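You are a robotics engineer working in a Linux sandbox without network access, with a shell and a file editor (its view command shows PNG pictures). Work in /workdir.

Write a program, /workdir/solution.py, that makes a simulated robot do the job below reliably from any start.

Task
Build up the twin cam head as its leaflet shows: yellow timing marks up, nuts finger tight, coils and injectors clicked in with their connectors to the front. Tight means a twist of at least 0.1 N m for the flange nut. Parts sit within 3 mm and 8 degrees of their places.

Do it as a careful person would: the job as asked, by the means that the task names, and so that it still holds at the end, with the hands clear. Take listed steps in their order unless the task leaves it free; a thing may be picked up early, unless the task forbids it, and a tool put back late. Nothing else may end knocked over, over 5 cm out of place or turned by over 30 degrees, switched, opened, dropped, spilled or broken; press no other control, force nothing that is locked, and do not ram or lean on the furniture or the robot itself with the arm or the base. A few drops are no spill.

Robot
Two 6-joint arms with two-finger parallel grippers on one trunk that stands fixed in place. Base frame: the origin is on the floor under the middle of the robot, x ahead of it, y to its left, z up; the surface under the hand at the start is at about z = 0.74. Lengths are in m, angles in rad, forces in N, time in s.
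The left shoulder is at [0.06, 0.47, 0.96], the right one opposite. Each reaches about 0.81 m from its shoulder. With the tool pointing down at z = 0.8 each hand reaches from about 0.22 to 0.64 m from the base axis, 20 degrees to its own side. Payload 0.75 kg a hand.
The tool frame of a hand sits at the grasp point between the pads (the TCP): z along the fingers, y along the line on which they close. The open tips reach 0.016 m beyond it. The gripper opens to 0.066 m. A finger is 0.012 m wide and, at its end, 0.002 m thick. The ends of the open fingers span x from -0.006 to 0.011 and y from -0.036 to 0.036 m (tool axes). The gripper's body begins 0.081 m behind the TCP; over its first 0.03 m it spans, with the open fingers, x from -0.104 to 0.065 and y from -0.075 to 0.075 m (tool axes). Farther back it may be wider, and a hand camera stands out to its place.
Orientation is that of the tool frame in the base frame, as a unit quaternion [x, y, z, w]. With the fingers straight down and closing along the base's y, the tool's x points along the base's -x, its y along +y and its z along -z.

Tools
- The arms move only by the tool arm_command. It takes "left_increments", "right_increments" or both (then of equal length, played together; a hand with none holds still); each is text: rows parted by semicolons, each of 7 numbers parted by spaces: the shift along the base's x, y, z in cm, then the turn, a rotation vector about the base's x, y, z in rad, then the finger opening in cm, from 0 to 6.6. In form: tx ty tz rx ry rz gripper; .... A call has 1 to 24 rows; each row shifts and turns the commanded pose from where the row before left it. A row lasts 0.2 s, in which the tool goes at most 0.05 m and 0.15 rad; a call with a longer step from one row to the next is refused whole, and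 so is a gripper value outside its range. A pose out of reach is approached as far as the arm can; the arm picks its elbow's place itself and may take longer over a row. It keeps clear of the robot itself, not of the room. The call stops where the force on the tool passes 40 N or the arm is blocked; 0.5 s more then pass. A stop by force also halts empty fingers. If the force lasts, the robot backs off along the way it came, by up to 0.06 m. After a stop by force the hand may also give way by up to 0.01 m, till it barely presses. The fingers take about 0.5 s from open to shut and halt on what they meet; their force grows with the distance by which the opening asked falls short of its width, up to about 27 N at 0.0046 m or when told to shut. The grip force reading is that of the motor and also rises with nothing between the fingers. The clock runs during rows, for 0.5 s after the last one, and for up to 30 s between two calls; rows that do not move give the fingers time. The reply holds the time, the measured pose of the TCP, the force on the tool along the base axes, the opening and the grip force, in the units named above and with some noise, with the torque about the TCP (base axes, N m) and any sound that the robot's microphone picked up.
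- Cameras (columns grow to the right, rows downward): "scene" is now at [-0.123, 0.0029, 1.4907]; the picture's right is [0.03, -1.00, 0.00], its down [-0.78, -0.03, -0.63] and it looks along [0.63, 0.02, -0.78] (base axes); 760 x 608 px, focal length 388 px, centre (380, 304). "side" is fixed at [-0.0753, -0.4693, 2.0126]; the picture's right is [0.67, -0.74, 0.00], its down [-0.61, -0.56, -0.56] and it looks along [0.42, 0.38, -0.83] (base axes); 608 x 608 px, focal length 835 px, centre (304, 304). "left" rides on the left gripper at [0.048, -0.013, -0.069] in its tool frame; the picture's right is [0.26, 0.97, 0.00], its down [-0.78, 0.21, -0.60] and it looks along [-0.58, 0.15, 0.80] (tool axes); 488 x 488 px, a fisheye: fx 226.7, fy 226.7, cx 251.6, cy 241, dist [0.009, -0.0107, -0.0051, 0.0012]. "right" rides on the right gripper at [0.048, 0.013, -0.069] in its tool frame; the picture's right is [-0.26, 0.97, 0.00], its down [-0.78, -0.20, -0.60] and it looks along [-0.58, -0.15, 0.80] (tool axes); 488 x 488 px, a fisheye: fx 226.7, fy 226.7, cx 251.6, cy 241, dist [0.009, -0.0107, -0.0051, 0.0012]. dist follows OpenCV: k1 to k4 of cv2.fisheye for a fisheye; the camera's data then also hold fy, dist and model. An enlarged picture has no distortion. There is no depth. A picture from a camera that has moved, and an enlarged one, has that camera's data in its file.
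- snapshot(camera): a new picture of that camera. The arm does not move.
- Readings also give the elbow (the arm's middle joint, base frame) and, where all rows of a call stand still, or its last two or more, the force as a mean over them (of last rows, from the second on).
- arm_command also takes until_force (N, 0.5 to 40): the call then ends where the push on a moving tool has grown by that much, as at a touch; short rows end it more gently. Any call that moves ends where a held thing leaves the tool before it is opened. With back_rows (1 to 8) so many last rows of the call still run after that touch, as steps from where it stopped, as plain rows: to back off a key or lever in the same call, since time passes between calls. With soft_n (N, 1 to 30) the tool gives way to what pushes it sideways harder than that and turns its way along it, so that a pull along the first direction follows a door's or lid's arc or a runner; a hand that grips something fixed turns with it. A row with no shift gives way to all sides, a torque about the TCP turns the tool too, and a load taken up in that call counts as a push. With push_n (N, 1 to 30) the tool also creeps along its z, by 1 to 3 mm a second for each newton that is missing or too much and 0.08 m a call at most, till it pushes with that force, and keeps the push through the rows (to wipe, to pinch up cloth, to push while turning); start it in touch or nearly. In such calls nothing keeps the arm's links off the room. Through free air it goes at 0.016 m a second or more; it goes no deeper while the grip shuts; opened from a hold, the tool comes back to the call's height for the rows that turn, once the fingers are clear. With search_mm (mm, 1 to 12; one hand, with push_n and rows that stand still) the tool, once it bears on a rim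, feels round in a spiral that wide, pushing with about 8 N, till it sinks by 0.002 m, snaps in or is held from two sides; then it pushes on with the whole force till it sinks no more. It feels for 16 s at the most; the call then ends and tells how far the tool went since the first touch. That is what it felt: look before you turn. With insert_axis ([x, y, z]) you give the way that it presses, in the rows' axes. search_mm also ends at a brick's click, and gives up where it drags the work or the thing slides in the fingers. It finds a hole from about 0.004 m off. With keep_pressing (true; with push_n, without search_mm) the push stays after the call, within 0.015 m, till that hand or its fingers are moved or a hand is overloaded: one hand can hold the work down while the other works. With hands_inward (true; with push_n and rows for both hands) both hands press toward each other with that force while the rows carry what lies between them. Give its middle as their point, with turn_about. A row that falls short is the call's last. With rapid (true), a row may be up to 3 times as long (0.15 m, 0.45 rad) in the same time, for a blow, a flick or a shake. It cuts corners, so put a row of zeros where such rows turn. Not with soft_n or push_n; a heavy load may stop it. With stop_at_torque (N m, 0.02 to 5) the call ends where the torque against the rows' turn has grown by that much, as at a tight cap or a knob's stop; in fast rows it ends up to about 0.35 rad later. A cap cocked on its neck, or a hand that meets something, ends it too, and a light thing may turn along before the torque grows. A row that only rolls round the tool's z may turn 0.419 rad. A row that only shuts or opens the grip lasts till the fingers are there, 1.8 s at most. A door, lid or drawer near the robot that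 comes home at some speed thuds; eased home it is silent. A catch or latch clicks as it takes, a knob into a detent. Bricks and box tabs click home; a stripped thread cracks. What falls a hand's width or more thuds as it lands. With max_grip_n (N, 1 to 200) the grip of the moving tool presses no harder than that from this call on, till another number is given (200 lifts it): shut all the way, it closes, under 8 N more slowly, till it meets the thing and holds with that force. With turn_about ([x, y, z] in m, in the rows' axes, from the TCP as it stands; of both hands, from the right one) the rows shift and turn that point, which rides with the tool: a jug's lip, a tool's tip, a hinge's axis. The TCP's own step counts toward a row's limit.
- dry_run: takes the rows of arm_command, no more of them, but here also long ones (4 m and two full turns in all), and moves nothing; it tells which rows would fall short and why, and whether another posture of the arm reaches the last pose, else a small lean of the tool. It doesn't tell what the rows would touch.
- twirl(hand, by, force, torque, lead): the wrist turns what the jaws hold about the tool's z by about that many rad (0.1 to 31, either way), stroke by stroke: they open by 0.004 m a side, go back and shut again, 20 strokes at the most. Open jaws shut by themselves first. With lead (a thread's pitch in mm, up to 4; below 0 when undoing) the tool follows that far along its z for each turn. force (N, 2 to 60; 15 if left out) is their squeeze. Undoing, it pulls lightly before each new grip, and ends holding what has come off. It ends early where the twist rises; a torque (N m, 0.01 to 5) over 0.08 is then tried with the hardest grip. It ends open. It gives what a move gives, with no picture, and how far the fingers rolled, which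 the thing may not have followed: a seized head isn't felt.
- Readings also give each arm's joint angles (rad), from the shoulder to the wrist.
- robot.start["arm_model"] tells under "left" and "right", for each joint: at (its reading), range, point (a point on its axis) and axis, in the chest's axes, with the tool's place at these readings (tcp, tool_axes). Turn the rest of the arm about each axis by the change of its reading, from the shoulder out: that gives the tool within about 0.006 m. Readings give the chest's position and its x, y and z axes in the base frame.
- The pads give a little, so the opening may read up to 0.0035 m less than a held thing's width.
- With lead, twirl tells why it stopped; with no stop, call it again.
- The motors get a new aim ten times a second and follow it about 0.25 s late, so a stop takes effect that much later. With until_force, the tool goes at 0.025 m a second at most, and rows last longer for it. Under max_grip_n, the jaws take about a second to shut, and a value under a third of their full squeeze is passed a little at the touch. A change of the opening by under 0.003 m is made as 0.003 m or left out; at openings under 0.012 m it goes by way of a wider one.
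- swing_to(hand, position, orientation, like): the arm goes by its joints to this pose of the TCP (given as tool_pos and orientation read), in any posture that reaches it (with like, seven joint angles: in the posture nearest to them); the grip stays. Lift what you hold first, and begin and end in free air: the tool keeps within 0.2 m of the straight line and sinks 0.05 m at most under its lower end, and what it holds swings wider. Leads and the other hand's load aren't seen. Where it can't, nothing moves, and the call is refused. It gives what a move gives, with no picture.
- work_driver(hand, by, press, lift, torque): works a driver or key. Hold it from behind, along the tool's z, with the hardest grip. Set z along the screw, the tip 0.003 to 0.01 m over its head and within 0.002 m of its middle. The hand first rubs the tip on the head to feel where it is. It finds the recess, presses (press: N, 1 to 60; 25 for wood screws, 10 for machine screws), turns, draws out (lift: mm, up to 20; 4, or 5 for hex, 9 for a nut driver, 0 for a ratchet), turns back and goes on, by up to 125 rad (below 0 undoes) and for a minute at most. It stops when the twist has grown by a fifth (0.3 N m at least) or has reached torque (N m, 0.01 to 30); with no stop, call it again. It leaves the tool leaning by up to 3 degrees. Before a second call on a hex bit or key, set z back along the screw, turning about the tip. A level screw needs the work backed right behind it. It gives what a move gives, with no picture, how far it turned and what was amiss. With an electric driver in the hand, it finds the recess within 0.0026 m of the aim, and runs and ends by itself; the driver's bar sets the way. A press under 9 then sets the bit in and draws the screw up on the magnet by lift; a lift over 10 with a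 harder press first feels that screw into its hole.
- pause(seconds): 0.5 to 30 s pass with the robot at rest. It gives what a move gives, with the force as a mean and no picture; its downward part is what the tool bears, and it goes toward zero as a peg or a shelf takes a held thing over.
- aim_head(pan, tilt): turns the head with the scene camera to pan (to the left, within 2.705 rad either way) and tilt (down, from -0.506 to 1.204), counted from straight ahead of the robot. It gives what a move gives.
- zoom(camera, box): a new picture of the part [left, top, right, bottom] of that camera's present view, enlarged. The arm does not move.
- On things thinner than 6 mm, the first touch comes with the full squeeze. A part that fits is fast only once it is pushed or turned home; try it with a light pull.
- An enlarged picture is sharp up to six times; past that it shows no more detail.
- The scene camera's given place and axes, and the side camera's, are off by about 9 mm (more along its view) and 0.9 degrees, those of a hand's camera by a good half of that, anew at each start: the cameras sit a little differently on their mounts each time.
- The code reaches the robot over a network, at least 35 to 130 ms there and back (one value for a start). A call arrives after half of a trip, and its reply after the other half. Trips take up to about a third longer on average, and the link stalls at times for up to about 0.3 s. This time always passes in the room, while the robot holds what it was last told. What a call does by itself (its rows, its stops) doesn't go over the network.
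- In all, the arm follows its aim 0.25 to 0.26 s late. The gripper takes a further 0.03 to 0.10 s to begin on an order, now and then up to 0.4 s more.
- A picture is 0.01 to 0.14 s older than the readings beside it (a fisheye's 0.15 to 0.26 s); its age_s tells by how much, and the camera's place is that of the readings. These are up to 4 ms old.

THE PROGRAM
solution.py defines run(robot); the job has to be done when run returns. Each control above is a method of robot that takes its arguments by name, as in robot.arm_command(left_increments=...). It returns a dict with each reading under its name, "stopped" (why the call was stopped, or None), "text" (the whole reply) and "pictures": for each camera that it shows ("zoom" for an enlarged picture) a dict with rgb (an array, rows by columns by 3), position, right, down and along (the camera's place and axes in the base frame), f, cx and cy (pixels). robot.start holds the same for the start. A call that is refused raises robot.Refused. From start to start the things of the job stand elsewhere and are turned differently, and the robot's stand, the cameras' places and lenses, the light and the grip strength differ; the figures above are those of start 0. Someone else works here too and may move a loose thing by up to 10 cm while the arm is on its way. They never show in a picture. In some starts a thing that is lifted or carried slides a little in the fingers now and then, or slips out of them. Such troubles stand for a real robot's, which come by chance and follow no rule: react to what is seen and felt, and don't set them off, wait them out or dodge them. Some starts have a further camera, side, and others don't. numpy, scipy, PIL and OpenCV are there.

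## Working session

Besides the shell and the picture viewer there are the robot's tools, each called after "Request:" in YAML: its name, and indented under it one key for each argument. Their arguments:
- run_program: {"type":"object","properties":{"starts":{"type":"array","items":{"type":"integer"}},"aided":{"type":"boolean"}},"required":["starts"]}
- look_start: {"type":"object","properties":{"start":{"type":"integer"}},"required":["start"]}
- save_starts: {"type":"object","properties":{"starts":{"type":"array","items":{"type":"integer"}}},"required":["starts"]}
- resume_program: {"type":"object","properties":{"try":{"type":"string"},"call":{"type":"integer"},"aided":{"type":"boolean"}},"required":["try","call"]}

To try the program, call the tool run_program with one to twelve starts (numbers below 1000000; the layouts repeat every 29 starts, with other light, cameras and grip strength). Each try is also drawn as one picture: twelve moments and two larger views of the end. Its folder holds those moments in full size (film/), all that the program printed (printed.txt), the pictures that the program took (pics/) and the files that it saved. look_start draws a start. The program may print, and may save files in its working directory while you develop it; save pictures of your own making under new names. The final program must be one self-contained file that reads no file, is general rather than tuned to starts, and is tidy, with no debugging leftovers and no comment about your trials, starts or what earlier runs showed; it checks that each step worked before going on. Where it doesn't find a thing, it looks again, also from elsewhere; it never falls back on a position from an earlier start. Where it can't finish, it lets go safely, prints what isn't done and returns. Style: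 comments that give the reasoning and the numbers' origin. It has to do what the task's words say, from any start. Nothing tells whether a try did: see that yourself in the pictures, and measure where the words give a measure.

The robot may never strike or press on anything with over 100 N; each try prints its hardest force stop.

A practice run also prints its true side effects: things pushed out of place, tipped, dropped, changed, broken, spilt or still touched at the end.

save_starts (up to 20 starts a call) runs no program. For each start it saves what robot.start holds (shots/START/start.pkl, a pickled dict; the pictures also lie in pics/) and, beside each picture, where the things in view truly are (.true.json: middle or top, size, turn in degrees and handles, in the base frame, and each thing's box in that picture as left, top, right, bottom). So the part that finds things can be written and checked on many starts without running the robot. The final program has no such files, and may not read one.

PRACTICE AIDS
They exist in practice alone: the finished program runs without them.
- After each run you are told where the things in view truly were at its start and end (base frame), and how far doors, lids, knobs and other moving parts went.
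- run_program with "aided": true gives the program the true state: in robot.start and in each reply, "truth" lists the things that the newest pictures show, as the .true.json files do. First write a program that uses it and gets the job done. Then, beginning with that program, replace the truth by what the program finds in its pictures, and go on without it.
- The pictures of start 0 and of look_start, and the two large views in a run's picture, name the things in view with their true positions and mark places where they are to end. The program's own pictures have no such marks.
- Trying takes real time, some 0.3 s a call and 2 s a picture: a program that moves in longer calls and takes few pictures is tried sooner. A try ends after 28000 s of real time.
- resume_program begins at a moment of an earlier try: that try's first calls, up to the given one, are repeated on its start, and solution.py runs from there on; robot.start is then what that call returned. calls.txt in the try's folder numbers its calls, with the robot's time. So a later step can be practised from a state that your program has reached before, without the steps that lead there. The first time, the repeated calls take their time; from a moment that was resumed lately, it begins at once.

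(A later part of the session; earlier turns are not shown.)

```bash
cd /workdir && cat src/e_arm.py src/f_look.py
```

```text
class Calibration:
    """Where the hand truly is at given joint readings.  Nearly all of the error lies in the six
    joints' zeros, the arm's foot and the gripper's seat; these are learnt from the hand's pictures.

    The hand's frame lies midway between the middles of the fingertips, with the tool's axes."""

    DOUBTS = np.r_[np.array([2, 1.5, 2, 4, 3, 3]) * DEG, 13, 13, 5, np.array([0.4, 0.4, 1.2]) * DEG,
                   5, 5, 5, np.full(3, 1.2 * DEG)]
    REST = as_covariance([0.4] * 3 + [0.2 * DEG] * 3)      # what these 18 numbers leave unexplained
    TIPS = shift(5.5, 0, 15.5)

    def __init__(self, kinematics):
        self.kinematics = kinematics
        self.errors, self.covariance = np.zeros(18), np.diag(self.DOUBTS ** 2)
        self.sightings = []

    def parts(self):
        middle = pose((550, 0, 850))        # turning the foot about the work keeps its errors apart
        return middle @ from_six(self.errors[6:12]) @ inv(middle), self.TIPS @ from_six(self.errors[12:])

    def predict(self, q):
        """The hand's pose, and how it changes (in its own axes) with each of the errors."""
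        foot, seat = self.parts()
        tool, points, axes = self.kinematics.chain(q + self.errors[:6])
        T = foot @ tool @ seat
        points = apply(foot, np.vstack([points, [(550, 0, 850)] * 3]))
        axes = np.vstack([axes @ foot[:3, :3].T, np.eye(3)])
        R = T[:3, :3]
        turns = np.hstack([np.cross(axes, T[:3, 3] - points) @ R, axes @ R])
        return T, np.vstack([turns[:6], np.hstack([R, np.zeros((3, 3))]), turns[6:], np.eye(6)]).T

    def joints_for(self, hand, near):
        foot, seat = self.parts()
        q = self.kinematics.inverse(inv(foot) @ hand @ inv(seat), near + self.errors[:6])
        return None if q is None else q - self.errors[:6]

    def doubt(self, q):
        slopes = self.predict(q)[1]
        return slopes @ self.covariance @ slopes.T + self.REST

    def learn(self, q, hand, covariance):
        if len(self.sightings) >= 60:       # the most alike one goes, so that many postures keep their say
            del self.sightings[np.argmin([np.linalg.norm(s[0] - q) for s in self.sightings])]
        self.sightings.append((q, hand, np.linalg.inv(covariance + self.REST)))
        for k in range(4 if len(self.sightings) < 8 else 1):
            normal, pull = np.diag(self.DOUBTS ** -2.0), -self.errors / self.DOUBTS ** 2
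            for q, hand, weight in self.sightings:
                T, slopes = self.predict(q)
                miss = to_six(inv(T) @ hand)
                if k or len(self.sightings) >= 8:       # a picture that was misread loses its say
                    weight = weight / (1 + miss @ weight @ miss / 20)
                normal += slopes.T @ weight @ slopes
                pull += slopes.T @ weight @ miss
            self.covariance = np.linalg.inv(normal)
            self.errors = self.errors + self.covariance @ pull


class Trouble(Exception):
    """A step did not work out."""


class Drive:
    """The command of an arm's joints, and where it leaves them.

    Each joint is a spring with dry friction: it rests until its command has crossed a band whose
    middle is offset by the arm's weight.  The numbers come from a few hundred small test moves."""

    STIFFNESS = np.array([43, 265, 227, 37, 37, 10.4]) * 1000.0     # N mm per rad
    # The sag per mm of lever of the elbow, the wrist and the tool; the friction grows with it.
    SAG = np.array([[0, 13.7, 0, 0, 0, 0], [0, 24, 24.7, 0, 0, 0], [0, 12.3, 12.7, 0, 17, 0]]) * 1e-6
    BAND, GROWTH = np.array([4.6, 1.4, 4.7, 1.7, 1.4, 5]) / 1000, np.array([0, 0.565, 0.33, 0, 0.4, 0])
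    # Every shift lands a little off.  So does every turn, and that error stays till the next turn.
    SHIFT_SCATTER, TURN_SCATTER = 0.35, 0.003

    def __init__(self, kinematics, q):
        self.kinematics, self.load = kinematics, 0.0
        self.stray, self.scale = np.zeros(3), np.ones(6)
        self.covariance = np.diag(np.r_[np.zeros(9), 0.2, 0.05, 0.1, 0.2, 0.2, 0.1] ** 2)      # command, stray, scale
        self.lose(q)

    def slack(self, q):
        """The middle and the half width of each joint's band."""
        T, points, axes = self.kinematics.chain(q)
        levers = [np.sum(axes * np.cross(p - points, -Z), 1) for p in (points[2], points[4], T[:3, 3])]
        sag = -np.sum(self.SAG * levers, 0) - self.load * levers[2] / self.STIFFNESS
        return sag, (self.BAND + self.GROWTH * np.abs(sag)) * self.scale

    def strain(self, q):
        """The torque of the arm's weight and its load on the shoulder, in N m."""
        return -self.slack(q)[0][1] * self.STIFFNESS[1] / 1000

    def to_joints(self, q):
        return np.linalg.inv(self.kinematics.jacobian(q)[1])

    def lead(self, q):
        """How far each joint's command lies from the middle of its band."""
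        return self.command + self.to_joints(q)[:, 3:] @ self.stray - q - self.slack(q)[0]

    def forget(self, part, covariance):
        self.covariance[part], self.covariance[:, part] = 0, 0
        self.covariance[part, part] = covariance

    def lose(self, q):
        """The robot has changed the command by itself."""
        sag, band = self.slack(q)
        self.command = q + sag
        self.forget(slice(6), np.diag((2 * band + 0.005) ** 2))

    def carry(self, load, q):
        before = self.slack(q)[0]
        self.load = load
        self.covariance[:6, :6] += np.diag((0.3 * (self.slack(q)[0] - before)) ** 2)

    def sent(self, command, turned):
        self.covariance[:6, :6] += np.diag(0.0002 ** 2 + (0.003 * (command - self.command)) ** 2)
        self.command = command
        if turned:
            self.stray = np.zeros(3)
            self.forget(slice(6, 9), np.eye(3) * self.TURN_SCATTER ** 2)

    def learn(self, q, ways):
        """In free air every joint rests within its band, and one that has just crept along a known
        way (1 or -1) rests at its edge."""
        band, to_joints, lead = self.slack(q)[1], self.to_joints(q), self.lead(q)
        ways = np.where((ways == 0) & (np.abs(lead) > band), np.sign(lead), ways)
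        used = np.flatnonzero(ways)
        slopes = np.c_[np.eye(6), to_joints[:, 3:], -np.diag(ways * band / self.scale)][used]
        noise = self.SHIFT_SCATTER ** 2 * to_joints[used, :3] @ to_joints[used, :3].T + 0.001 ** 2 * np.eye(len(used))
        gain = self.covariance @ slopes.T @ np.linalg.inv(slopes @ self.covariance @ slopes.T + noise)
        change = gain @ (ways * band - lead)[used]
        self.covariance -= gain @ slopes @ self.covariance
        self.command, self.stray = self.command + change[:6], self.stray + change[6:9]
        self.scale = np.clip(self.scale + change[9:], 0.6, 1.5)


class Arm:
    """One arm with its gripper and camera."""

    def __init__(self, robot, side):
        self.robot, self.side, start = robot, side, robot.start
        chest = pose(np.array(start["chest position"]) * 1000, squared(np.array(start["chest axes"]).T))
        self.kinematics = Kinematics(start["arm_model"][side], chest)
        self.calibration = Calibration(self.kinematics)
        self.hand = Body("hand", np.eye(4))
        self.fingers = [Body("finger", np.eye(4), finger_shape(s), self.hand) for s in (-1, 1)]
        self.rest, self.rest_at = np.zeros(6), np.zeros(3)
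        self.heard = ""         # the sounds since this was last cleared
        self.read(start)
        self.drive = Drive(self.kinematics, self.q)
        seen = start["pictures"][side]
        self.camera = Body("camera", inv(self.hand.T) @ camera_pose(seen), parent=self.hand)
        self.opening = min(self.width, 66.0)
        self.held = None
        self.random = np.random.default_rng(0)

    # -- where it is

    def read(self, reply):
        side = self.side
        self.reply = reply
        self.heard += str(reply.get("heard") or "")
        self.width = reply[side + "_gripper_width"] * 1000
        self.force = np.array(reply[side + "_force"], float)
        for s, finger in zip((-1, 1), self.fingers):
            finger.T = shift(0, s * self.width / 2, 0)
        # The joint readings come in steps of 0.1 degree; the tool's position is ten times finer.
        q = np.array(reply[side + "_joint angles"])[JOINTS]
        tool = pose(np.array(reply[side + "_tool_pos"]) * 1000, Rotation.from_quat(reply[side + "_orientation"]).as_matrix())
        T, J = self.kinematics.jacobian(q)
        weighted = J.T * np.repeat([(0.0006 / 0.08) ** 2, 1], 3)
        self.q = q + np.linalg.solve(weighted @ J + np.eye(6), weighted @ difference(tool, T))
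        T = self.calibration.predict(self.q)[0]
        self.hand.T = T @ from_six(self.rest_near(T))

    def rest_near(self, T):
        """What the last picture showed beyond the calibration holds only near where it was taken."""
        return self.rest * np.exp(-(np.linalg.norm(T[:3, 3] - self.rest_at) / 120) ** 2)

    def seen(self, covariance):
        """A picture has just put the hand where it truly is."""
        if covariance is not None:
            self.calibration.learn(self.q, self.hand.T.copy(), covariance)
        self.rest = to_six(inv(self.calibration.predict(self.q)[0]) @ self.hand.T)
        self.rest_at = self.hand.T[:3, 3].copy()

    def joints_for(self, hand, near=None):
        return self.calibration.joints_for(hand @ inv(from_six(self.rest_near(hand))), self.q if near is None else near)

    # -- moving

    def play(self, steps, command, hold=2, opening=None, **options):
        """Send these steps of the commanded pose, which end at that command of the joints.  Given
        an opening, the fingers go there first."""
        rows = [np.r_[s[:3] / 10, s[3:]] for s in steps] + [np.zeros(6)] * hold
        if opening is not None:
            self.opening, rows = opening, [np.zeros(6)] + rows
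        short = False
        for first in range(0, len(rows), 24):
            text = ";".join(" ".join(f"{v:.5f}" for v in (*row, self.opening / 10)) for row in rows[first:first + 24])
            self.read(self.robot.arm_command(**{self.side + "_increments": text}, **options))
            if self.held and self.width < min(self.held.widths) - 4.5:
                self.lost()
            if self.reply["stopped"]:
                log('   STOPPED', self.reply["stopped"], self.force)
                self.drive.lose(self.q)
                return False
            short |= "out of reach" in self.reply["text"]
        self.drive.sent(command, np.abs(rows)[:, 3:].sum() > 0.01)
        if short:
            log('   SHORT')
            self.drive.lose(self.q)
        return True

    def lost(self):
        part, self.held = self.held, None
        part.attach(None)
        log('   LOST', part.name, six(to_six(part.T)), self.reply["stopped"], self.reply.get("heard"), 't', self.reply['t'])
        if not part.placed:         # it lies about where it came from, or else below
            near = np.linalg.norm((part.T - part.home)[:2, 3]) < 60
            part.T, part.fallen = part.home if near else part.on_bench(part.T, part.centre[:2]), True
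        self.drive.carry(0.0, self.q)
        self.drive.lose(self.q)
        raise Trouble(f"the {part.name} slipped out of the fingers")

    def steps_through(self, commands, longest=49):
        poses = [self.kinematics.forward(c) for c in commands]
        steps = []
        for before, after in zip(poses, poses[1:]):
            step = difference(after, before)
            n = int(max(np.linalg.norm(step[:3]) / longest, np.linalg.norm(step[3:]) / 0.148)) + 1
            steps += [step / n] * n
        return steps

    def spared(self, poses):
        """Under a camshaft the shoulder stalls when it has to rise against more than 10.4 N m.  Beyond
        9.8 N m it is kept from rising, and the elbow and wrist do the lifting by rolling the shaft."""
        def rolled(angle):
            return T @ self.held.T @ turn(angle * Y) @ inv(self.held.T)

        def shoulder(angle):
            found = self.joints_for(rolled(angle), q)
            return np.inf if found is None else found[1]

        q, roll, result = self.q, 0.0, []
        for k, T in enumerate(poses + poses[-1:] * 30):
            spare = 9.8 - self.drive.strain(q)
            if k >= len(poses) and (roll == 0 or spare < 0):
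                break
            highest = q[1] - (0.008 + 0.016 * spare) * (spare > 0)
            low, roll = max(0.0, roll - 0.06), roll + 0.3
            if shoulder(low) >= highest:
                roll = low
            while roll - low > 1e-5:
                middle = (low + roll) / 2
                low, roll = (low, middle) if shoulder(middle) >= highest else (middle, roll)
            result.append(rolled(roll))
            q = self.joints_for(result[-1], q)
            if q is None:
                break
        return result

    def follow(self, poses, free=True, push=np.zeros(6), longest=49, **options):
        """Take the hand through these poses, one a row, with a steady push (N and N mm) if asked.
        Each joint's slack is taken up as it sets off or turns back."""
        drive, path = self.drive, [self.q]
        commands, lead = [drive.command], drive.lead(self.q)
        for T in self.spared(poses) if drive.load > 3 else poses:
            q = self.joints_for(T, path[-1])
            if q is None or np.abs(q - path[-1]).max() > 0.9:
                raise Trouble(f"the {self.side} arm does not reach {T[:3, 3].round()}")
            sag, band = drive.slack(q)
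            lead = np.clip(np.clip(lead, -band, band) + band * (q - path[-1]) / 0.001, -band, band)
            commands.append(q + sag + lead + self.kinematics.jacobian(q)[1].T @ push / drive.STIFFNESS)
            path.append(q)
        done = self.play(self.steps_through(commands, longest), commands[-1], **options)
        if free and not done:
            raise Trouble(f"the {self.side} arm was stopped on its way")
        if free:                # a fast joint overshoots its edge
            gentle = np.abs(np.diff(path, axis=0)).max() < 0.03
            drive.learn(self.q, np.sign(lead) * (gentle & (np.sign(lead) * (self.q - path[0]) > 0.003) & (np.abs(lead) >= band)))
        return done

    def go(self, *goals, pace=30.0, **options):
        """Straight from goal to goal at so many mm a row, easing in and out.  Under a load a jerk
        shows as a force, and the stop that follows would let the arm sag, so it goes slower then."""
        poses, before, pace = [], self.hand.T, min(pace, 13 if self.drive.load else pace)
        for goal in goals:
            way = difference(goal, before)
            rows = max(np.linalg.norm(way[:3]) / pace, np.linalg.norm(way[3:]) / min(0.11, pace / 150))
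            n = int(np.ceil(rows + 1.5)) if rows > 0.3 else 1
            pacing = np.minimum(np.minimum(np.arange(n, 0, -1) / 3, np.arange(1, n + 1) / 2), 1)
            poses += [moved(before, way * s) for s in np.cumsum(pacing) / pacing.sum()]
            before = goal
        return self.follow(poses, longest=49 if self.drive.load > 3 else min(49, 1.6 * pace), **options)

    def orbit(self, start, point, angle, drop=0.0, **options):
        """Swing the hand from that pose round the vertical through a point."""
        n = int(abs(angle) / 0.125) + 2
        pacing = np.minimum(np.minimum(np.arange(n, 0, -1), np.arange(1, n + 1)) / 2, 1)
        return self.follow([shift(z=-drop * s) @ about(point, angle * s) @ start for s in np.cumsum(pacing) / pacing.sum()], **options)

    def slide(self, points, by, upright=0.5, pace=6.0, free=True, **options):
        """Shift these points of the hand by rows that don't turn, as they land the most precisely.
        Each row is the one of many that is expected to miss least, given the scatter and the slack;
        a miss in height counts `upright` times as much as one across."""
        drive, points = self.drive, np.reshape(points, (-1, 3))
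        by = np.broadcast_to(by, points.shape)
        n = max(1, int(np.ceil(np.linalg.norm(by.mean(0)) / pace)))
        q, before, command, lead, steps = self.q, self.q, drive.command, drive.lead(self.q), []
        start = apply(self.calibration.predict(q)[0], points)
        band, to_joints = drive.slack(q)[1], drive.to_joints(q)
        errors = self.random.multivariate_normal(np.zeros(9), drive.covariance[:9, :9], 24, check_valid="ignore")
        scatter = errors[:, :6] + np.c_[self.random.normal(0, drive.SHIFT_SCATTER, (24, 3)), errors[:, 6:]] @ to_joints.T
        scatter = np.vstack([scatter, -scatter])[:, None]
        weights = np.tile((1, 1, upright), len(points)) / np.sqrt(len(points))
        for k in range(1, n + 1):
            T, slopes = self.calibration.predict(q)
            wanted = start + by * k / n - apply(T, points)
            effect = np.vstack([T[:3, :3] @ (slopes[:3, :6] + np.cross(slopes[3:, :6].T, p).T) for p in points])
            to_joints, step = drive.to_joints(command)[:, :3], wanted.mean(0)
            for spread in (8, 3, 1.2, 0.5):
                tries = np.vstack([step, step + self.random.normal(0, spread, (200, 3))])
                total = lead + scatter + tries @ to_joints.T
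                misses = ((total - np.clip(total, -band, band)) @ effect.T - wanted.ravel()) * weights
                step = tries[np.argmin(np.sum(misses ** 2, 2).mean(0) + 0.001 * np.sum((tries - wanted.mean(0)) ** 2, 1))]
            total = lead + to_joints @ step
            lead = np.clip(total, -band, band)
            q = q + total - lead
            command = self.kinematics.inverse(shift(*step) @ self.kinematics.forward(command), command)
            if command is None:
                raise Trouble(f"the {self.side} arm is at the end of its reach")
            steps.append(np.r_[step, 0, 0, 0])
        done = self.play(steps, command, **options)
        note(slide=(by.mean(0), (apply(self.calibration.predict(q)[0], points) - start).mean(0), (apply(self.calibration.predict(self.q)[0], points) - start).mean(0), free))
        if done and free:
            drive.learn(self.q, np.sign(self.q - before) * (np.abs(self.q - before) > 0.002))
        return done

    def sink(self, points, goals, within, above=0.0, back=Z, tries=10):
        """Bring these points of the hand down to a little above their goals and that near across.
        The way is corrected while going down, since joints that keep their way are the most exact."""
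        for _ in range(tries):
            misses = np.reshape(goals - apply(self.hand.T, points), (-1, 3))
            across = misses - np.outer(misses @ back, back)
            height, off = -np.max(misses @ back) - above, np.linalg.norm(across.mean(0))
            if off < within and -1.0 < height < 1.3:
                return True
            rise = -max(height * 0.6, min(height, 2.5)) if height > 0.5 else 0.5 - height + 2.5 * (off > within)
            if not self.slide(points, across + rise * back):
                break
        return False

    def press(self, point, down, round=0.0, over=None):
        """Push down at a point of the hand with so many N, and sideways in a circle with so many.  Given
        a pose, the hand is drawn back over it.  A plain shift would skid outwards, as the wrist gives way
        more than the shoulder; and of what the shoulder and elbow are asked, four fifths arrive."""
        q = self.q if over is None else self.joints_for(shift(z=self.hand.T[2, 3] - over[2, 3]) @ over)
        q = self.q if q is None else q
        drive, (T, J) = self.drive, self.kinematics.jacobian(q)
        (sag, band), lever = drive.slack(q), apply(self.hand.T, point) - self.hand.T[:3, 3] + T[:3, :3] @ Calibration.TIPS[:3, 3]
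        angles = np.arange(9) * np.pi / 4 if round else []
        commands = [drive.command]
        for force in [(0, 0, -down / 2), *[(round * np.cos(a), round * np.sin(a), -down) for a in angles], (0, 0, -down)]:
            spring = J.T @ np.r_[force, np.cross(lever, force)] / drive.STIFFNESS / (1, 0.8, 0.8, 1, 1, 1)
            commands.append(q + sag + spring + np.clip(5 * spring, -band, band))
        return self.play(self.steps_through(commands), commands[-1])

    def snap_in(self, point, forces):
        """Push down harder and harder till a snap is heard, then ease off."""
        start = self.hand.T
        for force in forces:
            if "snap" not in self.heard:
                self.press(point, force, over=start)
                log('   press', force, six(difference(self.hand.T, start)), self.force, self.heard)
        self.press(point, 1, over=start)

    def bear(self, load):
        """Stand still with the joints' springs carrying so many N at the fingers, and no more."""
        self.drive.carry(load, self.q)
        commands = [self.drive.command, self.q + self.drive.slack(self.q)[0]]
        return self.play(self.steps_through(commands), commands[-1])

    def grip(self, opening, **options):
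        return self.play([], self.drive.command, opening=opening, **options)

    # -- looking

    def snapshot(self):
        """The picture is a quarter of a second old, so the arm must have come to rest first."""
        self.read(self.robot.pause(seconds=0.5))
        return View(self.robot.snapshot(camera=self.side)["pictures"][self.side], self.camera)

    def zoom(self, view, middle, span):
        return zoom(self.robot, self.side, view, middle, span)


def camera_pose(picture):
    axes = np.array([picture["right"], picture["down"], picture["along"]]).T
    return pose(np.array(picture["position"]) * 1000, squared(axes))


def zoom(robot, name, view, middle, span):
    """An enlarged picture, so many pixels of the view wide, round that pixel."""
    half = np.array([1, view.size[1] / view.size[0]]) * span / 2
    middle = np.clip(middle, half, view.size - half)
    box = [float(v) for v in np.r_[middle - half, middle + half]]
    return View(robot.zoom(camera=name, box=box)["pictures"]["zoom"], view.camera)


def find_camera_mount(arm):
    """Find the hand's camera from how it sees its own fingers at three openings."""
    shots = []
    for opening in (66, 40, 20):
        arm.grip(opening)
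        picture = arm.robot.zoom(camera=arm.side, box=[130, 130, 370, 370])["pictures"]["zoom"]
        shots.append((View(picture, arm.camera), [Body("finger", f.T, f.shape, arm.hand) for f in arm.fingers]))
    # The given place of the camera lies some 5 mm too near the fingertips, and up to 10 mm off that.
    steps = [shift(*s) for s in itertools.product(np.arange(-12, 12.1, 1.5), np.arange(-12, 12.1, 1.5), range(-8, 19, 2))]
    motions = arm.hand.T @ np.array(steps) @ inv(arm.hand.T)
    best = steps[np.argmax(sum(sweep(view, fingers, motions, 4) for view, fingers in shots))]
    arm.camera.T = inv(best) @ arm.camera.T
    fit = Fit(dict(shots), None, {arm.camera: [3, 3, 3] + [0.5 * DEG] * 3}, doubts=(10, 8, 6, 4, 3, 2, 1.5, 1, 1))
    return fit


def sight(arm, marks, view):
    """Find the hand from its camera's view of things whose places are known."""
    believed, doubt = arm.hand.T, arm.calibration.doubt(arm.q)
    obstacles = arm.fingers + [arm.held] * bool(arm.held)
    if Fit([view], marks, {}, obstacles, (1,)).votes()[1] < 60:     # too little of them is in view
        return None
    spread = np.sqrt(np.trace(doubt[:3, :3]))
    for widen in (1, 2, 4):
        arm.hand.T = believed
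        if spread * widen > 1.8:
            cast_about(view, marks, arm.hand, doubt * widen ** 2, obstacles, tries=3000 + widen)
        fit = Fit([view], marks, {arm.hand: doubt * (3 * widen) ** 2}, obstacles, (5, 4, 3, 2, 1.5, 1, 1), {arm.hand: believed})
        if fit.quality() > 0.55:
            return fit
    arm.hand.T = believed
    return None


def likeliest(view, part, doubts, obstacles):
    """Fit a part to a hand's picture.  Where it shows poorly, other guesses get their chance: a wider
    search, other turns of a hexagon, other distances of a held part.  Returns the winning guess and its doubts."""
    guesses = [(part.T, doubts), (part.T, 3 * doubts)]
    if doubts[5] > 0.2:
        guesses[1:] = [(part.T @ turn(angle * DEG * Z), doubts) for angle in (-20, 20)]
    if part.parent and doubts[0] > 0.5:
        ray = unit(apply(part.T, part.middle) - view.camera.T[:3, 3])
        guesses += [(shift(*ray * far) @ part.T, doubts) for far in (-3, 3, -6, 6)]
    best = (-1.0,)
    for k, (T, spread) in enumerate(guesses):
        part.T = T
        cast_about(view, [part], part, spread, obstacles, blurs=(6, 4, 2), tries=1200)
        quality = Fit([view], [part], {part: spread}, obstacles, (4, 3, 2, 1.5, 1), {part: T}).quality()
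        log('   guess', k, '%.2f' % quality)
        best = max(best, (quality - 0.06 * (k > 0), part.T, T, spread), key=lambda b: b[0])
        if quality > 0.7:
            break
    part.T = best[1]
    return best[2:]
```

```bash
cd /workdir && cat src/h_parts.py src/g_plan.py src/g_survey.py src/z_run.py
```

```text
# ---------------------------------------------------------------- the loose parts

def hold(point, tilt, azimuth=0.0):
    """The hand's pose with the lowest spot of its pads at that point."""
    return pose(point, aim(azimuth * DEG, tilt * DEG)) @ shift(x=-4 * np.clip(tilt / 25, -1, 1))


def spins(count):
    return [turn(2 * np.pi * k / count * Z) for k in range(count)]


def flip(z):
    """End for end, about that height."""
    return shift(z=2 * z) @ turn(np.pi * Y)


class Part(Body):
    """A loose thing, with the grasps (poses of the hand in its frame) to fetch it and to fit it."""

    turns = spins(1)        # those that leave it looking the same
    weight = 0.0            # in N, where the joints feel it
    height = 0.0            # of the middle of its top over its origin
    pitch = 0.0             # by which its y rises when it lies on the bench
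    stage_yaw = 0.0         # how it is put down for the left hand
    lying = (2, 2, 0.3, 0.003, 0.003, 0.05)        # doubts about its pose before it is picked up
    gripped = (1, 0.5, 1, 0.02, 0.04, 0.03)        # and in the fingers
    plain = 0.6             # the least share of its edges that shows when it is there
    fetch = []
    # For when it has fallen: the turns that lay it down, its rolls about its length that look much alike,
    # the leans (in degrees) at which it may be let go, and the height at which it is then gripped.
    falls, rolls, leans, waist = [], spins(1), (0,), 0.0
    swerve = 360            # the range of turns on the bench, in degrees, in which it is then looked for
    narrower = 0            # by how much less than to take it the fingers open to put it down
    socket = None           # its place in the stand, if it can't stand on the bench
    placed = False          # whether it has been let go at its seat
    fallen = False          # whether it has dropped or toppled since it was last seen
    askew = False           # whether it rests on something else than the flat bench

    def __init__(self, T=np.eye(4), parent=None):
        super().__init__(self.name, T, self.shape, parent)
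        points = self.shape.rows[:, :3]
        self.middle = (points.min(0) + points.max(0)) / 2
        self.reach = np.linalg.norm(points - self.middle, axis=1).max()
        self.home = self.world      # where it was last picked up
        self.origin = None          # where its middle was at the start

    @property
    def centre(self):
        return apply(self.world, self.middle)

    @property
    def top(self):
        return apply(self.world, self.height * Z)

    def on_bench(self, T, spot=(0, 0)):
        """Turned like T, with its middle over that spot and its lowest corner on the bench."""
        T = shift(*spot, 0) @ shift(*-apply(T, self.middle)) @ T
        return shift(z=BENCH - apply(T, self.shape.corners)[:, 2].min()) @ T

    def agrees(self, view):
        """Whether its colours in this view fit its pose."""
        return True

    def keel(self, grasp):
        """The frame, in its own, whose y is the axis about which this grasp can right it."""
        return turn(azimuth_of(grasp) * Z)

    def righting_grasps(self):
        """Fingers closing level across its waist, at any tilt."""
        up = self.T[2, :3]
        frames = spins(12) if abs(up[2]) > 0.9 else [turn(np.arctan2(up[1], up[0]) * Z) @ S for S in spins(2)]
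        return [frame @ pose(self.waist * Z, aim(0, tilt * DEG)) @ shift(z=self.widths[0] / 8)
                for frame in frames for tilt in range(-176, 180, 6)]


class Tappet(Part):
    name, shape, turns, widths, opening = "tappet", tappet_shape(), spins(24), (27.9,), 38
    height = TAPPET_HEIGHT
    lying, gripped, plain = (1.5, 1.5, 0.3, 0.005, 0.005, 0.001), (1, 1, 1, 0.04, 0.04, 0.001), 0.55
    falls, rolls, leans, waist = [turn(90 * DEG * X)], [np.eye(4), flip(12)], (0, 10, 20, 90), 12.0
    swerve = 15
    fetch = [hold((0, 0, 12), tilt) for tilt in (0, 10, 20, 30)]
    fit = [hold((0, 0, 15), tilt) for tilt in range(10, 46, 5)]


def shaft_grasp(tilt, lean, way):
    """Across the coloured band, the fingers tipped round the shaft and leaning that way along it."""
    along = unit((np.tan(tilt * DEG), way * np.tan(lean * DEG), -1))
    closing = way * unit(np.cross(Y, along))
    return pose((0, 2, 0), np.c_[np.cross(closing, along), closing, along]) @ shift(z=7)


class Camshaft(Part):
    name, shape, widths, opening, weight = "camshaft", camshaft_shape(), (21,), 34, 6.0
    height = 10.5
    pitch = 4 * DEG         # it lies on its sprocket and its last cam
    rolls, leans, swerve = [turn(angle * DEG * Y) for angle in range(0, 360, 20)], range(0, 121, 10), 100
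    lying, gripped, plain = (2, 2, 1, 0.01, 0.08, 0.02), (1, 1, 1, 0.04, 0.04, 0.02), 0.55
    fetch = [shaft_grasp(tilt, lean, 1) for tilt in (46, 41, 36) for lean in (0, 5, 10)]
    fit = [shaft_grasp(tilt, lean, -1) for tilt in (40, 36, 32, 28) for lean in (0, 5, 10)]

    def agrees(self, view):
        """Whether the timing mark is at its place.  It is the sprocket's one bright tooth, 12 degrees wide;
        the others only glint.  Glare may bleach it, so its hue is no help."""
        angles = np.arange(-180, 180, 2) * DEG
        radials = np.c_[np.sin(angles), 0 * angles, np.cos(angles)]
        rim = apply(self.world, 122 * Y + 29 * radials)
        pixels = view.project(rim)
        facing = np.sum(unit(view.camera.world[:3, 3] - rim) * (radials @ self.world[:3, :3].T), 1) * view.contains(pixels)
        bright = minimum_filter1d(view.colours(pixels)[:, :2].mean(1) * (facing > 0.35), 4, mode="wrap")
        if bright.max() > 100:
            return bright[np.abs(angles) < 14 * DEG].max() > 0.9 * bright.max()
        return facing[angles == 0][0] < 0.55

    def keel(self, grasp):
        return np.eye(4)

    def righting_grasps(self):
        return [turn(tilt * DEG * Y) @ shaft_grasp(0, lean, way) for tilt in range(0, 360, 6) for lean in (0, 15) for way in (-1, 1)]


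class Bridge(Part):
    name, shape, turns, widths, opening, weight = "bridge", bridge_shape(), spins(2), (18,), 32, 1.0
    height, stage_yaw = BRIDGE_HEIGHT, -30 * DEG
    lying, gripped, plain = (2.5, 2.5, 0.5, 0.003, 0.003, 0.03), (1, 0.5, 1, 0.02, 0.04, 0.015), 0.7
    fetch = [hold((x, 0, 6), tilt) for x in (0, 20, -20) for tilt in (0, 10, 20, 30)]
    fit = [hold((x, 0, 8), tilt) for x in (0, -10, -20) for tilt in range(10, 47, 6)]
    rolls = [shift(z=9) @ turn(k * 90 * DEG * X) @ shift(z=-9) for k in range(4)]
    # Its section is square, so from 35 degrees it drops back; the lower finger then has little room.
    leans, narrower, swerve = (0, 35, 90, 125, 180), 8, 180

    def keel(self, grasp):
        return turn(90 * DEG * Z)

    def righting_grasps(self):
        return [roll @ S @ hold((x, 0, 7), tilt) for roll in self.rolls for S in self.turns
                for x in (0, 24, -24, 68, -68) for tilt in (0, 15, 30)]


def nut_grasp(tilt):
    return hold((tilt / 28, 0, 4.5), tilt)


class Nut(Part):
    name, shape, turns, widths, opening = "nut", nut_shape(), spins(6), (NUT_FLATS, 15), 26
    height, stage_yaw = NUT_HEIGHT, -30 * DEG
    lying, gripped, plain = (2, 2, 0.3, 0.003, 0.003, 0.1), (1, 0.5, 1, 0.02, 0.03, 0.03), 0.55
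    falls, rolls, leans, waist = [turn(100 * DEG * X), flip(0)], spins(1), (0, 10, 20, 30, 100), 7.0
    swerve = 60
    fetch = [hold((0, 0, 5.5), tilt) for tilt in (0, 10, 20, 30)]


class Injector(Part):
    name, shape, widths, opening = "injector", injector_shape(), (17.4,), 28
    lying, gripped = (1.5, 1.5, 1, 0.02, 0.02, 0.05), (1, 0.5, 1, 0.03, 0.03, 0.03)
    length, depth = INJECTOR_LENGTH, 16.0       # how deep its tip goes in
    falls, rolls, leans, waist = [turn(90 * DEG * X)], [S @ F for S in spins(4) for F in (np.eye(4), flip(-30))], (0, 90), -43.0
    # With steeper fingers the camera would miss its tip.
    fit = [hold((0, 0, -25), tilt, azimuth) for azimuth in (0, -12, 12) for tilt in range(25, 46, 5)]


class Coil(Part):
    name, shape, widths, opening = "coil", coil_shape(), (21, 29.5), 43
    lying, gripped = Injector.lying, Injector.gripped
    length, depth = COIL_LENGTH, 59.5
    falls, rolls, leans, waist = [turn(88 * DEG * X)], spins(4), (0, 88), -58.0
    fit = [hold((0, 0, -14), tilt) for tilt in range(25, 51, 5)]


# ---------------------------------------------------------------- room for the hand

BENCH = 740.0
NEAREST, FARTHEST = 200.0, 740.0    # the hands reach the bench between these x


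def box_points(xs, ys, zs, step=15):
    lines = [np.linspace(a, b, int(abs(b - a) / step) + 2) for a, b in (xs, ys, zs)]
    points = np.array(list(itertools.product(*lines)))
    return points[np.any((points == points.min(0)) | (points == points.max(0)), 1)]


def hand_points(arm, opening):
    """Points on the hand's skin: the fingers, their rail, the fisheye and the bracket opposite."""
    points = []
    for side, back in itertools.product((-1, 1), (0, 4, 8, 13, 19, 26, 34, 43, 52, 65, 80)):
        front, rear = 5.2 + 0.193 * back, -5.2 - 0.339 * back
        for x, y in itertools.product(np.linspace(front, rear, 4), (0.094 * back, 0.8 + 0.488 * back)):
            points.append((x, side * (opening / 2 + y), -back))
    lens = arm.camera.T[1, 3]
    return np.vstack([points, box_points((-45, 22), (-75, 75), (-130, -96)), box_points((-110, -45), (-30, 30), (-150, -96)),
                      box_points((30, 54), (lens - 14, lens + 14), (-96, -78)), box_points((22, 60), (lens - 20, lens + 20), (-125, -96))])


def skin(body):
    """Points on a body's edges and round faces, in its parent's frame."""
    rows = body.shape.rows
    round_rows = rows[rows[:, 7] > 0]
    rings = [polygon(r[:3], r[7], 6, r[3:6]) for r in round_rows]
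    return apply(body.T, np.vstack([rows[rows[:, 7] == 0, :3], *rings]))


def clearance(points, bodies, most=30.0, bench=True):
    """The least distance from these points to the bodies and the bench."""
    least = min(most, points[:, 2].min() - BENCH) if bench else most
    for body in bodies:
        local = apply(inv(body.world), points)
        low, high = local.min(0), local.max(0)
        for normals, offsets, middle, radius in body.shape.solids:
            if np.linalg.norm(middle - np.clip(middle, low, high)) < radius + least:
                least = min(least, (local @ normals.T - offsets).max(1).min())
    return least


def posture(arm, hand):
    """The joints for this pose of the hand, with the elbow up and the wrist bent down."""
    away = hand[:3, 3] - arm.kinematics.shoulder
    waist = np.arctan2(away[1], away[0]) * arm.kinematics.axes[0][2]
    roll = wrap(np.arctan2(away[1], away[0]) - np.arctan2(-hand[0, 1], hand[1, 1])) * arm.kinematics.axes[0][2]
    return arm.joints_for(hand, np.array([waist, 0.4, 1.4, 0, 0.9, roll]))


def ease(arm, hand):
    """How comfortably the arm reaches a pose: 1 well, 0 barely, less not at all.  A stretched elbow
    and a straight wrist both blow up the scatter of the commands, and the robot keeps the wrist
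    (215 mm behind the fingertips) out of the 170 mm in front of its trunk."""
    q = posture(arm, hand)
    if q is None:
        return -1.0
    return min((q[2] - 0.35) / 0.45, (q[4] - 0.15) / 0.35, (2.3 - abs(q[3])) / 0.5, (2.85 - abs(q[5])) / 0.4,
               (arm.kinematics.high[1] - 0.05 - q[1]) / 0.1, (apply(hand, -215 * Z)[0] - 175) / 30, 1.0)


def within_reach(arm, hand):
    """This pose, tipped about the fingertips as little as makes it easy to reach."""
    away = hand[:3, 3] - arm.kinematics.shoulder
    axis = unit(np.cross(away, Z))
    poses = [moved(hand, np.r_[0, 0, 0, axis * angle * DEG]) for angle in (0, 3, -3, 6, -6, 10, -10, 15, -15, 21, -21, 28, -28)]
    return next((T for T in poses if ease(arm, T) > 0.2), hand)


def travel(arm, goal, obstacles, **options):
    """Up, across and down to the goal, no higher than clears the obstacles."""
    points = hand_points(arm, max(arm.width, arm.opening))
    if arm.held:
        points = np.vstack([points, skin(arm.held)])
    obstacles = [b for b in obstacles if b is not arm.held]
    start = arm.hand.T
    for height in np.arange(min(start[2, 3], goal[2, 3]), 1100, 15):
        a, b = (within_reach(arm, shift(z=height - T[2, 3]) @ T) if T[2, 3] < height else T for T in (start, goal))
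        way = difference(b, a)
        n = int(np.linalg.norm(way[:3]) / 15 + np.linalg.norm(way[3:]) / 0.1) + 2
        if all(clearance(apply(moved(a, way * s), points), obstacles) > 12 for s in np.linspace(0, 1, n)):
            break
    stops = [T for T in (a, b) if T is not start and T is not goal]
    return arm.go(*stops, goal, **options)


# ---------------------------------------------------------------- finding things on the bench

class Plan:
    """A view redrawn from straight above, on level planes at any height, as a field of edge directions.
    The edges of an earlier view are taken off it, so that what has come since stands out."""

    def __init__(self, view, middle, reach, step, earlier=None):
        self.view, self.middle, self.step = view, np.array([*middle[:2], 0.0]), step
        self.size = cv2.getOptimalDFTSize(int(2 * reach / step))
        line = (np.arange(self.size) - self.size // 2) * step
        self.points = self.middle + np.dstack([*np.meshgrid(line, line), np.zeros((self.size, self.size))])
        pixel = np.linalg.norm(self.middle + BENCH * Z - view.camera.world[:3, 3]) / view.f
        self.images = [cv2.GaussianBlur(v.smooth, (0, 0), max(0.3, 0.35 * step / pixel)) for v in (view, earlier) if v]
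        self.spectra = {}

    def spectrum(self, level):
        if level not in self.spectra:
            pixels = self.view.project(self.points + level * Z)
            field = sum(sign * edge_field(sample(image, pixels), 0.9) for sign, image in zip((1, -1), self.images))
            self.spectra[level] = fft2((field[..., 0] + 1j * field[..., 1]) * self.view.contains(pixels))
        return self.spectra[level]

    def scores(self, bodies):
        """How well the bodies, which stand at the plan's middle, show at each of its points.  An edge
        is drawn into the nearest of a few levels, so that perspective holds all over the plan."""
        eye, layer = self.view.camera.world[:3, 3], 6 * self.step
        edges = [Edges(self.view, body, bodies) for body in bodies]
        points, directions = (np.vstack(part) for part in zip(*[edge_points(e.body, self.view, e.rows) for e in edges]))
        levels = BENCH + layer * np.round((points[:, 2:] - BENCH) / layer)
        flat, ahead = (eye + (p - eye) * (levels - eye[2]) / (p[:, 2:] - eye[2]) for p in (points, points + directions))
        across = (ahead - flat) @ (-1j, 1, 0)
        weights = np.concatenate([e.rows[:, 6] for e in edges]) * across ** 2 / np.maximum(np.abs(across), 1e-6)
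        cells = np.round((flat - self.middle)[:, 1::-1] / self.step).astype(int) % self.size
        total = 0
        for level in np.unique(levels):
            stencil, chosen = np.zeros((self.size, self.size), np.complex64), levels[:, 0] == level
            np.add.at(stencil, tuple(cells[chosen].T), weights[chosen])
            total = total + self.spectrum(level) * np.conj(fft2(stencil))
        return ifft2(total).real / np.abs(weights).sum()

    def candidates(self, bodies, rests, count):
        """The likeliest poses of the first body, which the others ride on, with their scores.
        `rests` are the ways that it may stand, as poses on the bench under the origin."""
        scores = []
        for rest in rests:
            bodies[0].T = shift(*self.middle) @ rest
            scores.append(self.scores(bodies))
        best, which = np.max(scores, 0), np.argmax(scores, 0)
        peaks = np.argwhere(best == cv2.dilate(best, np.ones((7, 7), np.uint8)))
        peaks = sorted(map(tuple, peaks), key=lambda cell: -best[cell])[:count]
        return [(best[cell], shift(*self.points[cell]) @ rests[which[cell]]) for cell in peaks]


def standing(step, period=360, rest=shift(z=BENCH)):
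    """A pose on the bench, turned in steps of so many degrees; those that face the robot come first."""
    return [turn(angle * DEG * Z) @ rest for angle in sorted(np.arange(-period / 2, period / 2, step), key=abs)]


def level_doubts(T, across, round, up=0.01, tilt=0.0):
    """The doubts, in its own axes, of a thing at T that mainly slides and turns on the bench."""
    axes, tilt = block_diag(T[:3, :3], T[:3, :3]), max(tilt, 0.002 * up)
    return axes.T @ as_covariance([across, across, up, tilt, tilt, round]) @ axes


def proposals(plans, bodies, rests, others, count, area=None):
    """The likeliest poses of the first body, which the others ride on.  One that would lie in a low fixture
    is drawn along the line of sight till it lies on it.  Places inside or behind the other things, out of
    the hands' reach or outside the area (a point and a distance) are passed over."""
    first, eye, found = bodies[0], plans[0].view.camera.world[:3, 3], []
    fixtures = [b for b in others if not hasattr(b, "widths")] if area else []
    for _, first.T in sorted((c for plan in plans for c in plan.candidates(bodies, rests, 80)), key=lambda c: -c[0]):
        for _ in range(15):
            points = skin(first)
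            middle, clear = points.mean(0), clearance(points, fixtures, 0, bench=False) > -1.5
            if clear:
                break
            first.T = shift(*(eye - middle) * 2 / (eye - middle)[2]) @ first.T
        if (clear and NEAREST < middle[0] < FARTHEST and (not area or np.linalg.norm((middle - area[0])[:2]) < area[1])
                and all(np.linalg.norm(middle - p) > 6 for p, _ in found) and not hidden(middle[None], eye, others)[0]):
            found.append((middle, first.T))
            if len(found) == count:
                break
    return [T for _, T in found]


Trial = namedtuple("Trial", "quality evidence T askew")


def try_pose(views, bodies, T, others, up=0.01, tilt=0.0):
    """Fit the first body to the views, from that pose on.  The evidence also grows with the edges' length,
    and so tells the side with more to see from the plain one."""
    bodies[0].T = T
    fit = Fit(views, bodies, {bodies[0]: level_doubts(T, 3, 0.1, up, tilt)}, others, (4, 2.5, 1.5, 1, 1))
    return Trial(fit.quality(), fit.quality() * fit.votes()[0], bodies[0].T, tilt > 0)


def locate(plans, bodies, rests, others, count=5, up=0.01, area=None):
    """Put the first body, which the others ride on, where the plans' views show them best, and tell how well."""
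    views = [plan.view for plan in plans]
    trials = [try_pose(views, bodies, T, others, up) for T in proposals(plans, bodies, rests, others, count, area)]
    best = max(trials, key=lambda trial: trial.quality, default=Trial(0, 0, bodies[0].T, False))
    bodies[0].T = best.T
    return best.quality


def recognise(view, part, guess, others):
    """The best pose near this guess for a part that may have fallen.  Each of its rolls gets a chance, and
    it is taken to lie askew only where that shows clearly better."""
    best = Trial(0, 0, guess, False)
    for _ in range(2):
        for T in [best.T @ roll for roll in part.rolls]:
            trial = try_pose([view], [part], T, others)
            trial = trial._replace(askew=best.askew, evidence=trial.evidence * (1 if part.agrees(view) else 0.7))
            best = max(best, trial, key=lambda trial: trial.evidence)
        part.T = best.T
        cast_about(view, [part], part, level_doubts(part.T, 3, 0.06, 0.5, 0.12), others, blurs=(6, 4, 2))
        tilted = try_pose([view], [part], part.T, others, 4, 0.1)
        if tilted.quality > best.quality + 0.1 * (not best.askew):
            best = tilted
    part.T = best.T
    # The few edges of a mostly hidden thing are too easily found in anything else.
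    bare = len(Edges(view, part, [part, *others]).rows) / max(len(Edges(view, part, [part]).rows), 1)
    return best._replace(quality=best.quality * min(1, 0.5 + bare) - 0.05 * best.askew)


class Scene:
    """The head's camera.  Its given place is some mm and a degree off, till the kit has put that right."""

    DOUBTS = [9, 9, 12] + [0.9 * DEG] * 3

    def __init__(self, robot, pan, tilt):
        self.robot = robot
        robot.aim_head(pan=pan, tilt=tilt)
        picture = robot.snapshot(camera="scene")["pictures"]["scene"]
        self.given = camera_pose(picture)
        self.camera = Body("scene camera", self.given)
        self.wide = View(picture, self.camera)
        self.first = None       # the tiles of the bench as it was at the start

    def view(self, middle, reach):
        """An enlarged picture that reaches so far to either side of that point."""
        middle = np.array(middle, float)
        ends = self.wide.project(middle + np.outer((-reach, reach), Y))
        return zoom(self.robot, "scene", self.wide, self.wide.project(middle), np.clip(np.ptp(ends[:, 0]), 110, 600))

    def tiles(self, x=520):
        """Three pictures of all the bench that the hands reach, with the points that they are centred on."""
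        return [(self.view((x, y, BENCH + 30), 300), (x, y)) for y in (380, 0, -380)]

    def changes(self, step):
        """Plans of what has changed on the bench."""
        return [Plan(self.view((*middle, BENCH + 30), 300), middle, 330, step, first) for first, middle in self.first]

    def seeming(self, part, others):
        """How well the part seems to show at its pose in the first pictures, when it was not there."""
        stand_in = Body("", part.T, part.shape)
        return Fit([view for view, _ in self.first], [stand_in], {stand_in: level_doubts(part.T, 1, 0.02)}, others, (1.5, 1)).quality()

    def level(self, views, fixtures, bodies):
        """Correct the camera, and the fixtures with it, so that these stand flat on the bench."""
        for fixture in fixtures:
            flat = pose((*fixture.T[:2, 3], BENCH), rot(yaw_of(fixture.T) * Z))
            if len(fixtures) == 1:
                self.camera.T = flat @ inv(fixture.T) @ self.camera.T
            fixture.T = flat
        free = {self.camera: self.DOUBTS} | dict.fromkeys(fixtures, [30, 30, 0, 0, 0, 0.1])
        return Fit(views, bodies, free, doubts=(7, 5, 3, 2, 1.5, 1, 1), ties={self.camera: self.given}).quality()


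def run(robot):
    job, todo = Job(robot), None
    try:
        job.survey()
        job.calibrate()
        todo = job.steps()
        while todo:
            job.do(*todo[0])
            todo.pop(0)
    except (Trouble, robot.Refused) as trouble:
        print(f"Stopped: {trouble}.")
    job.leave()
    if todo == []:
        print("The head is built.")
    else:
        print("Not done:", ", ".join(part.name for _, part, _ in todo) if todo else "all of the job")
```

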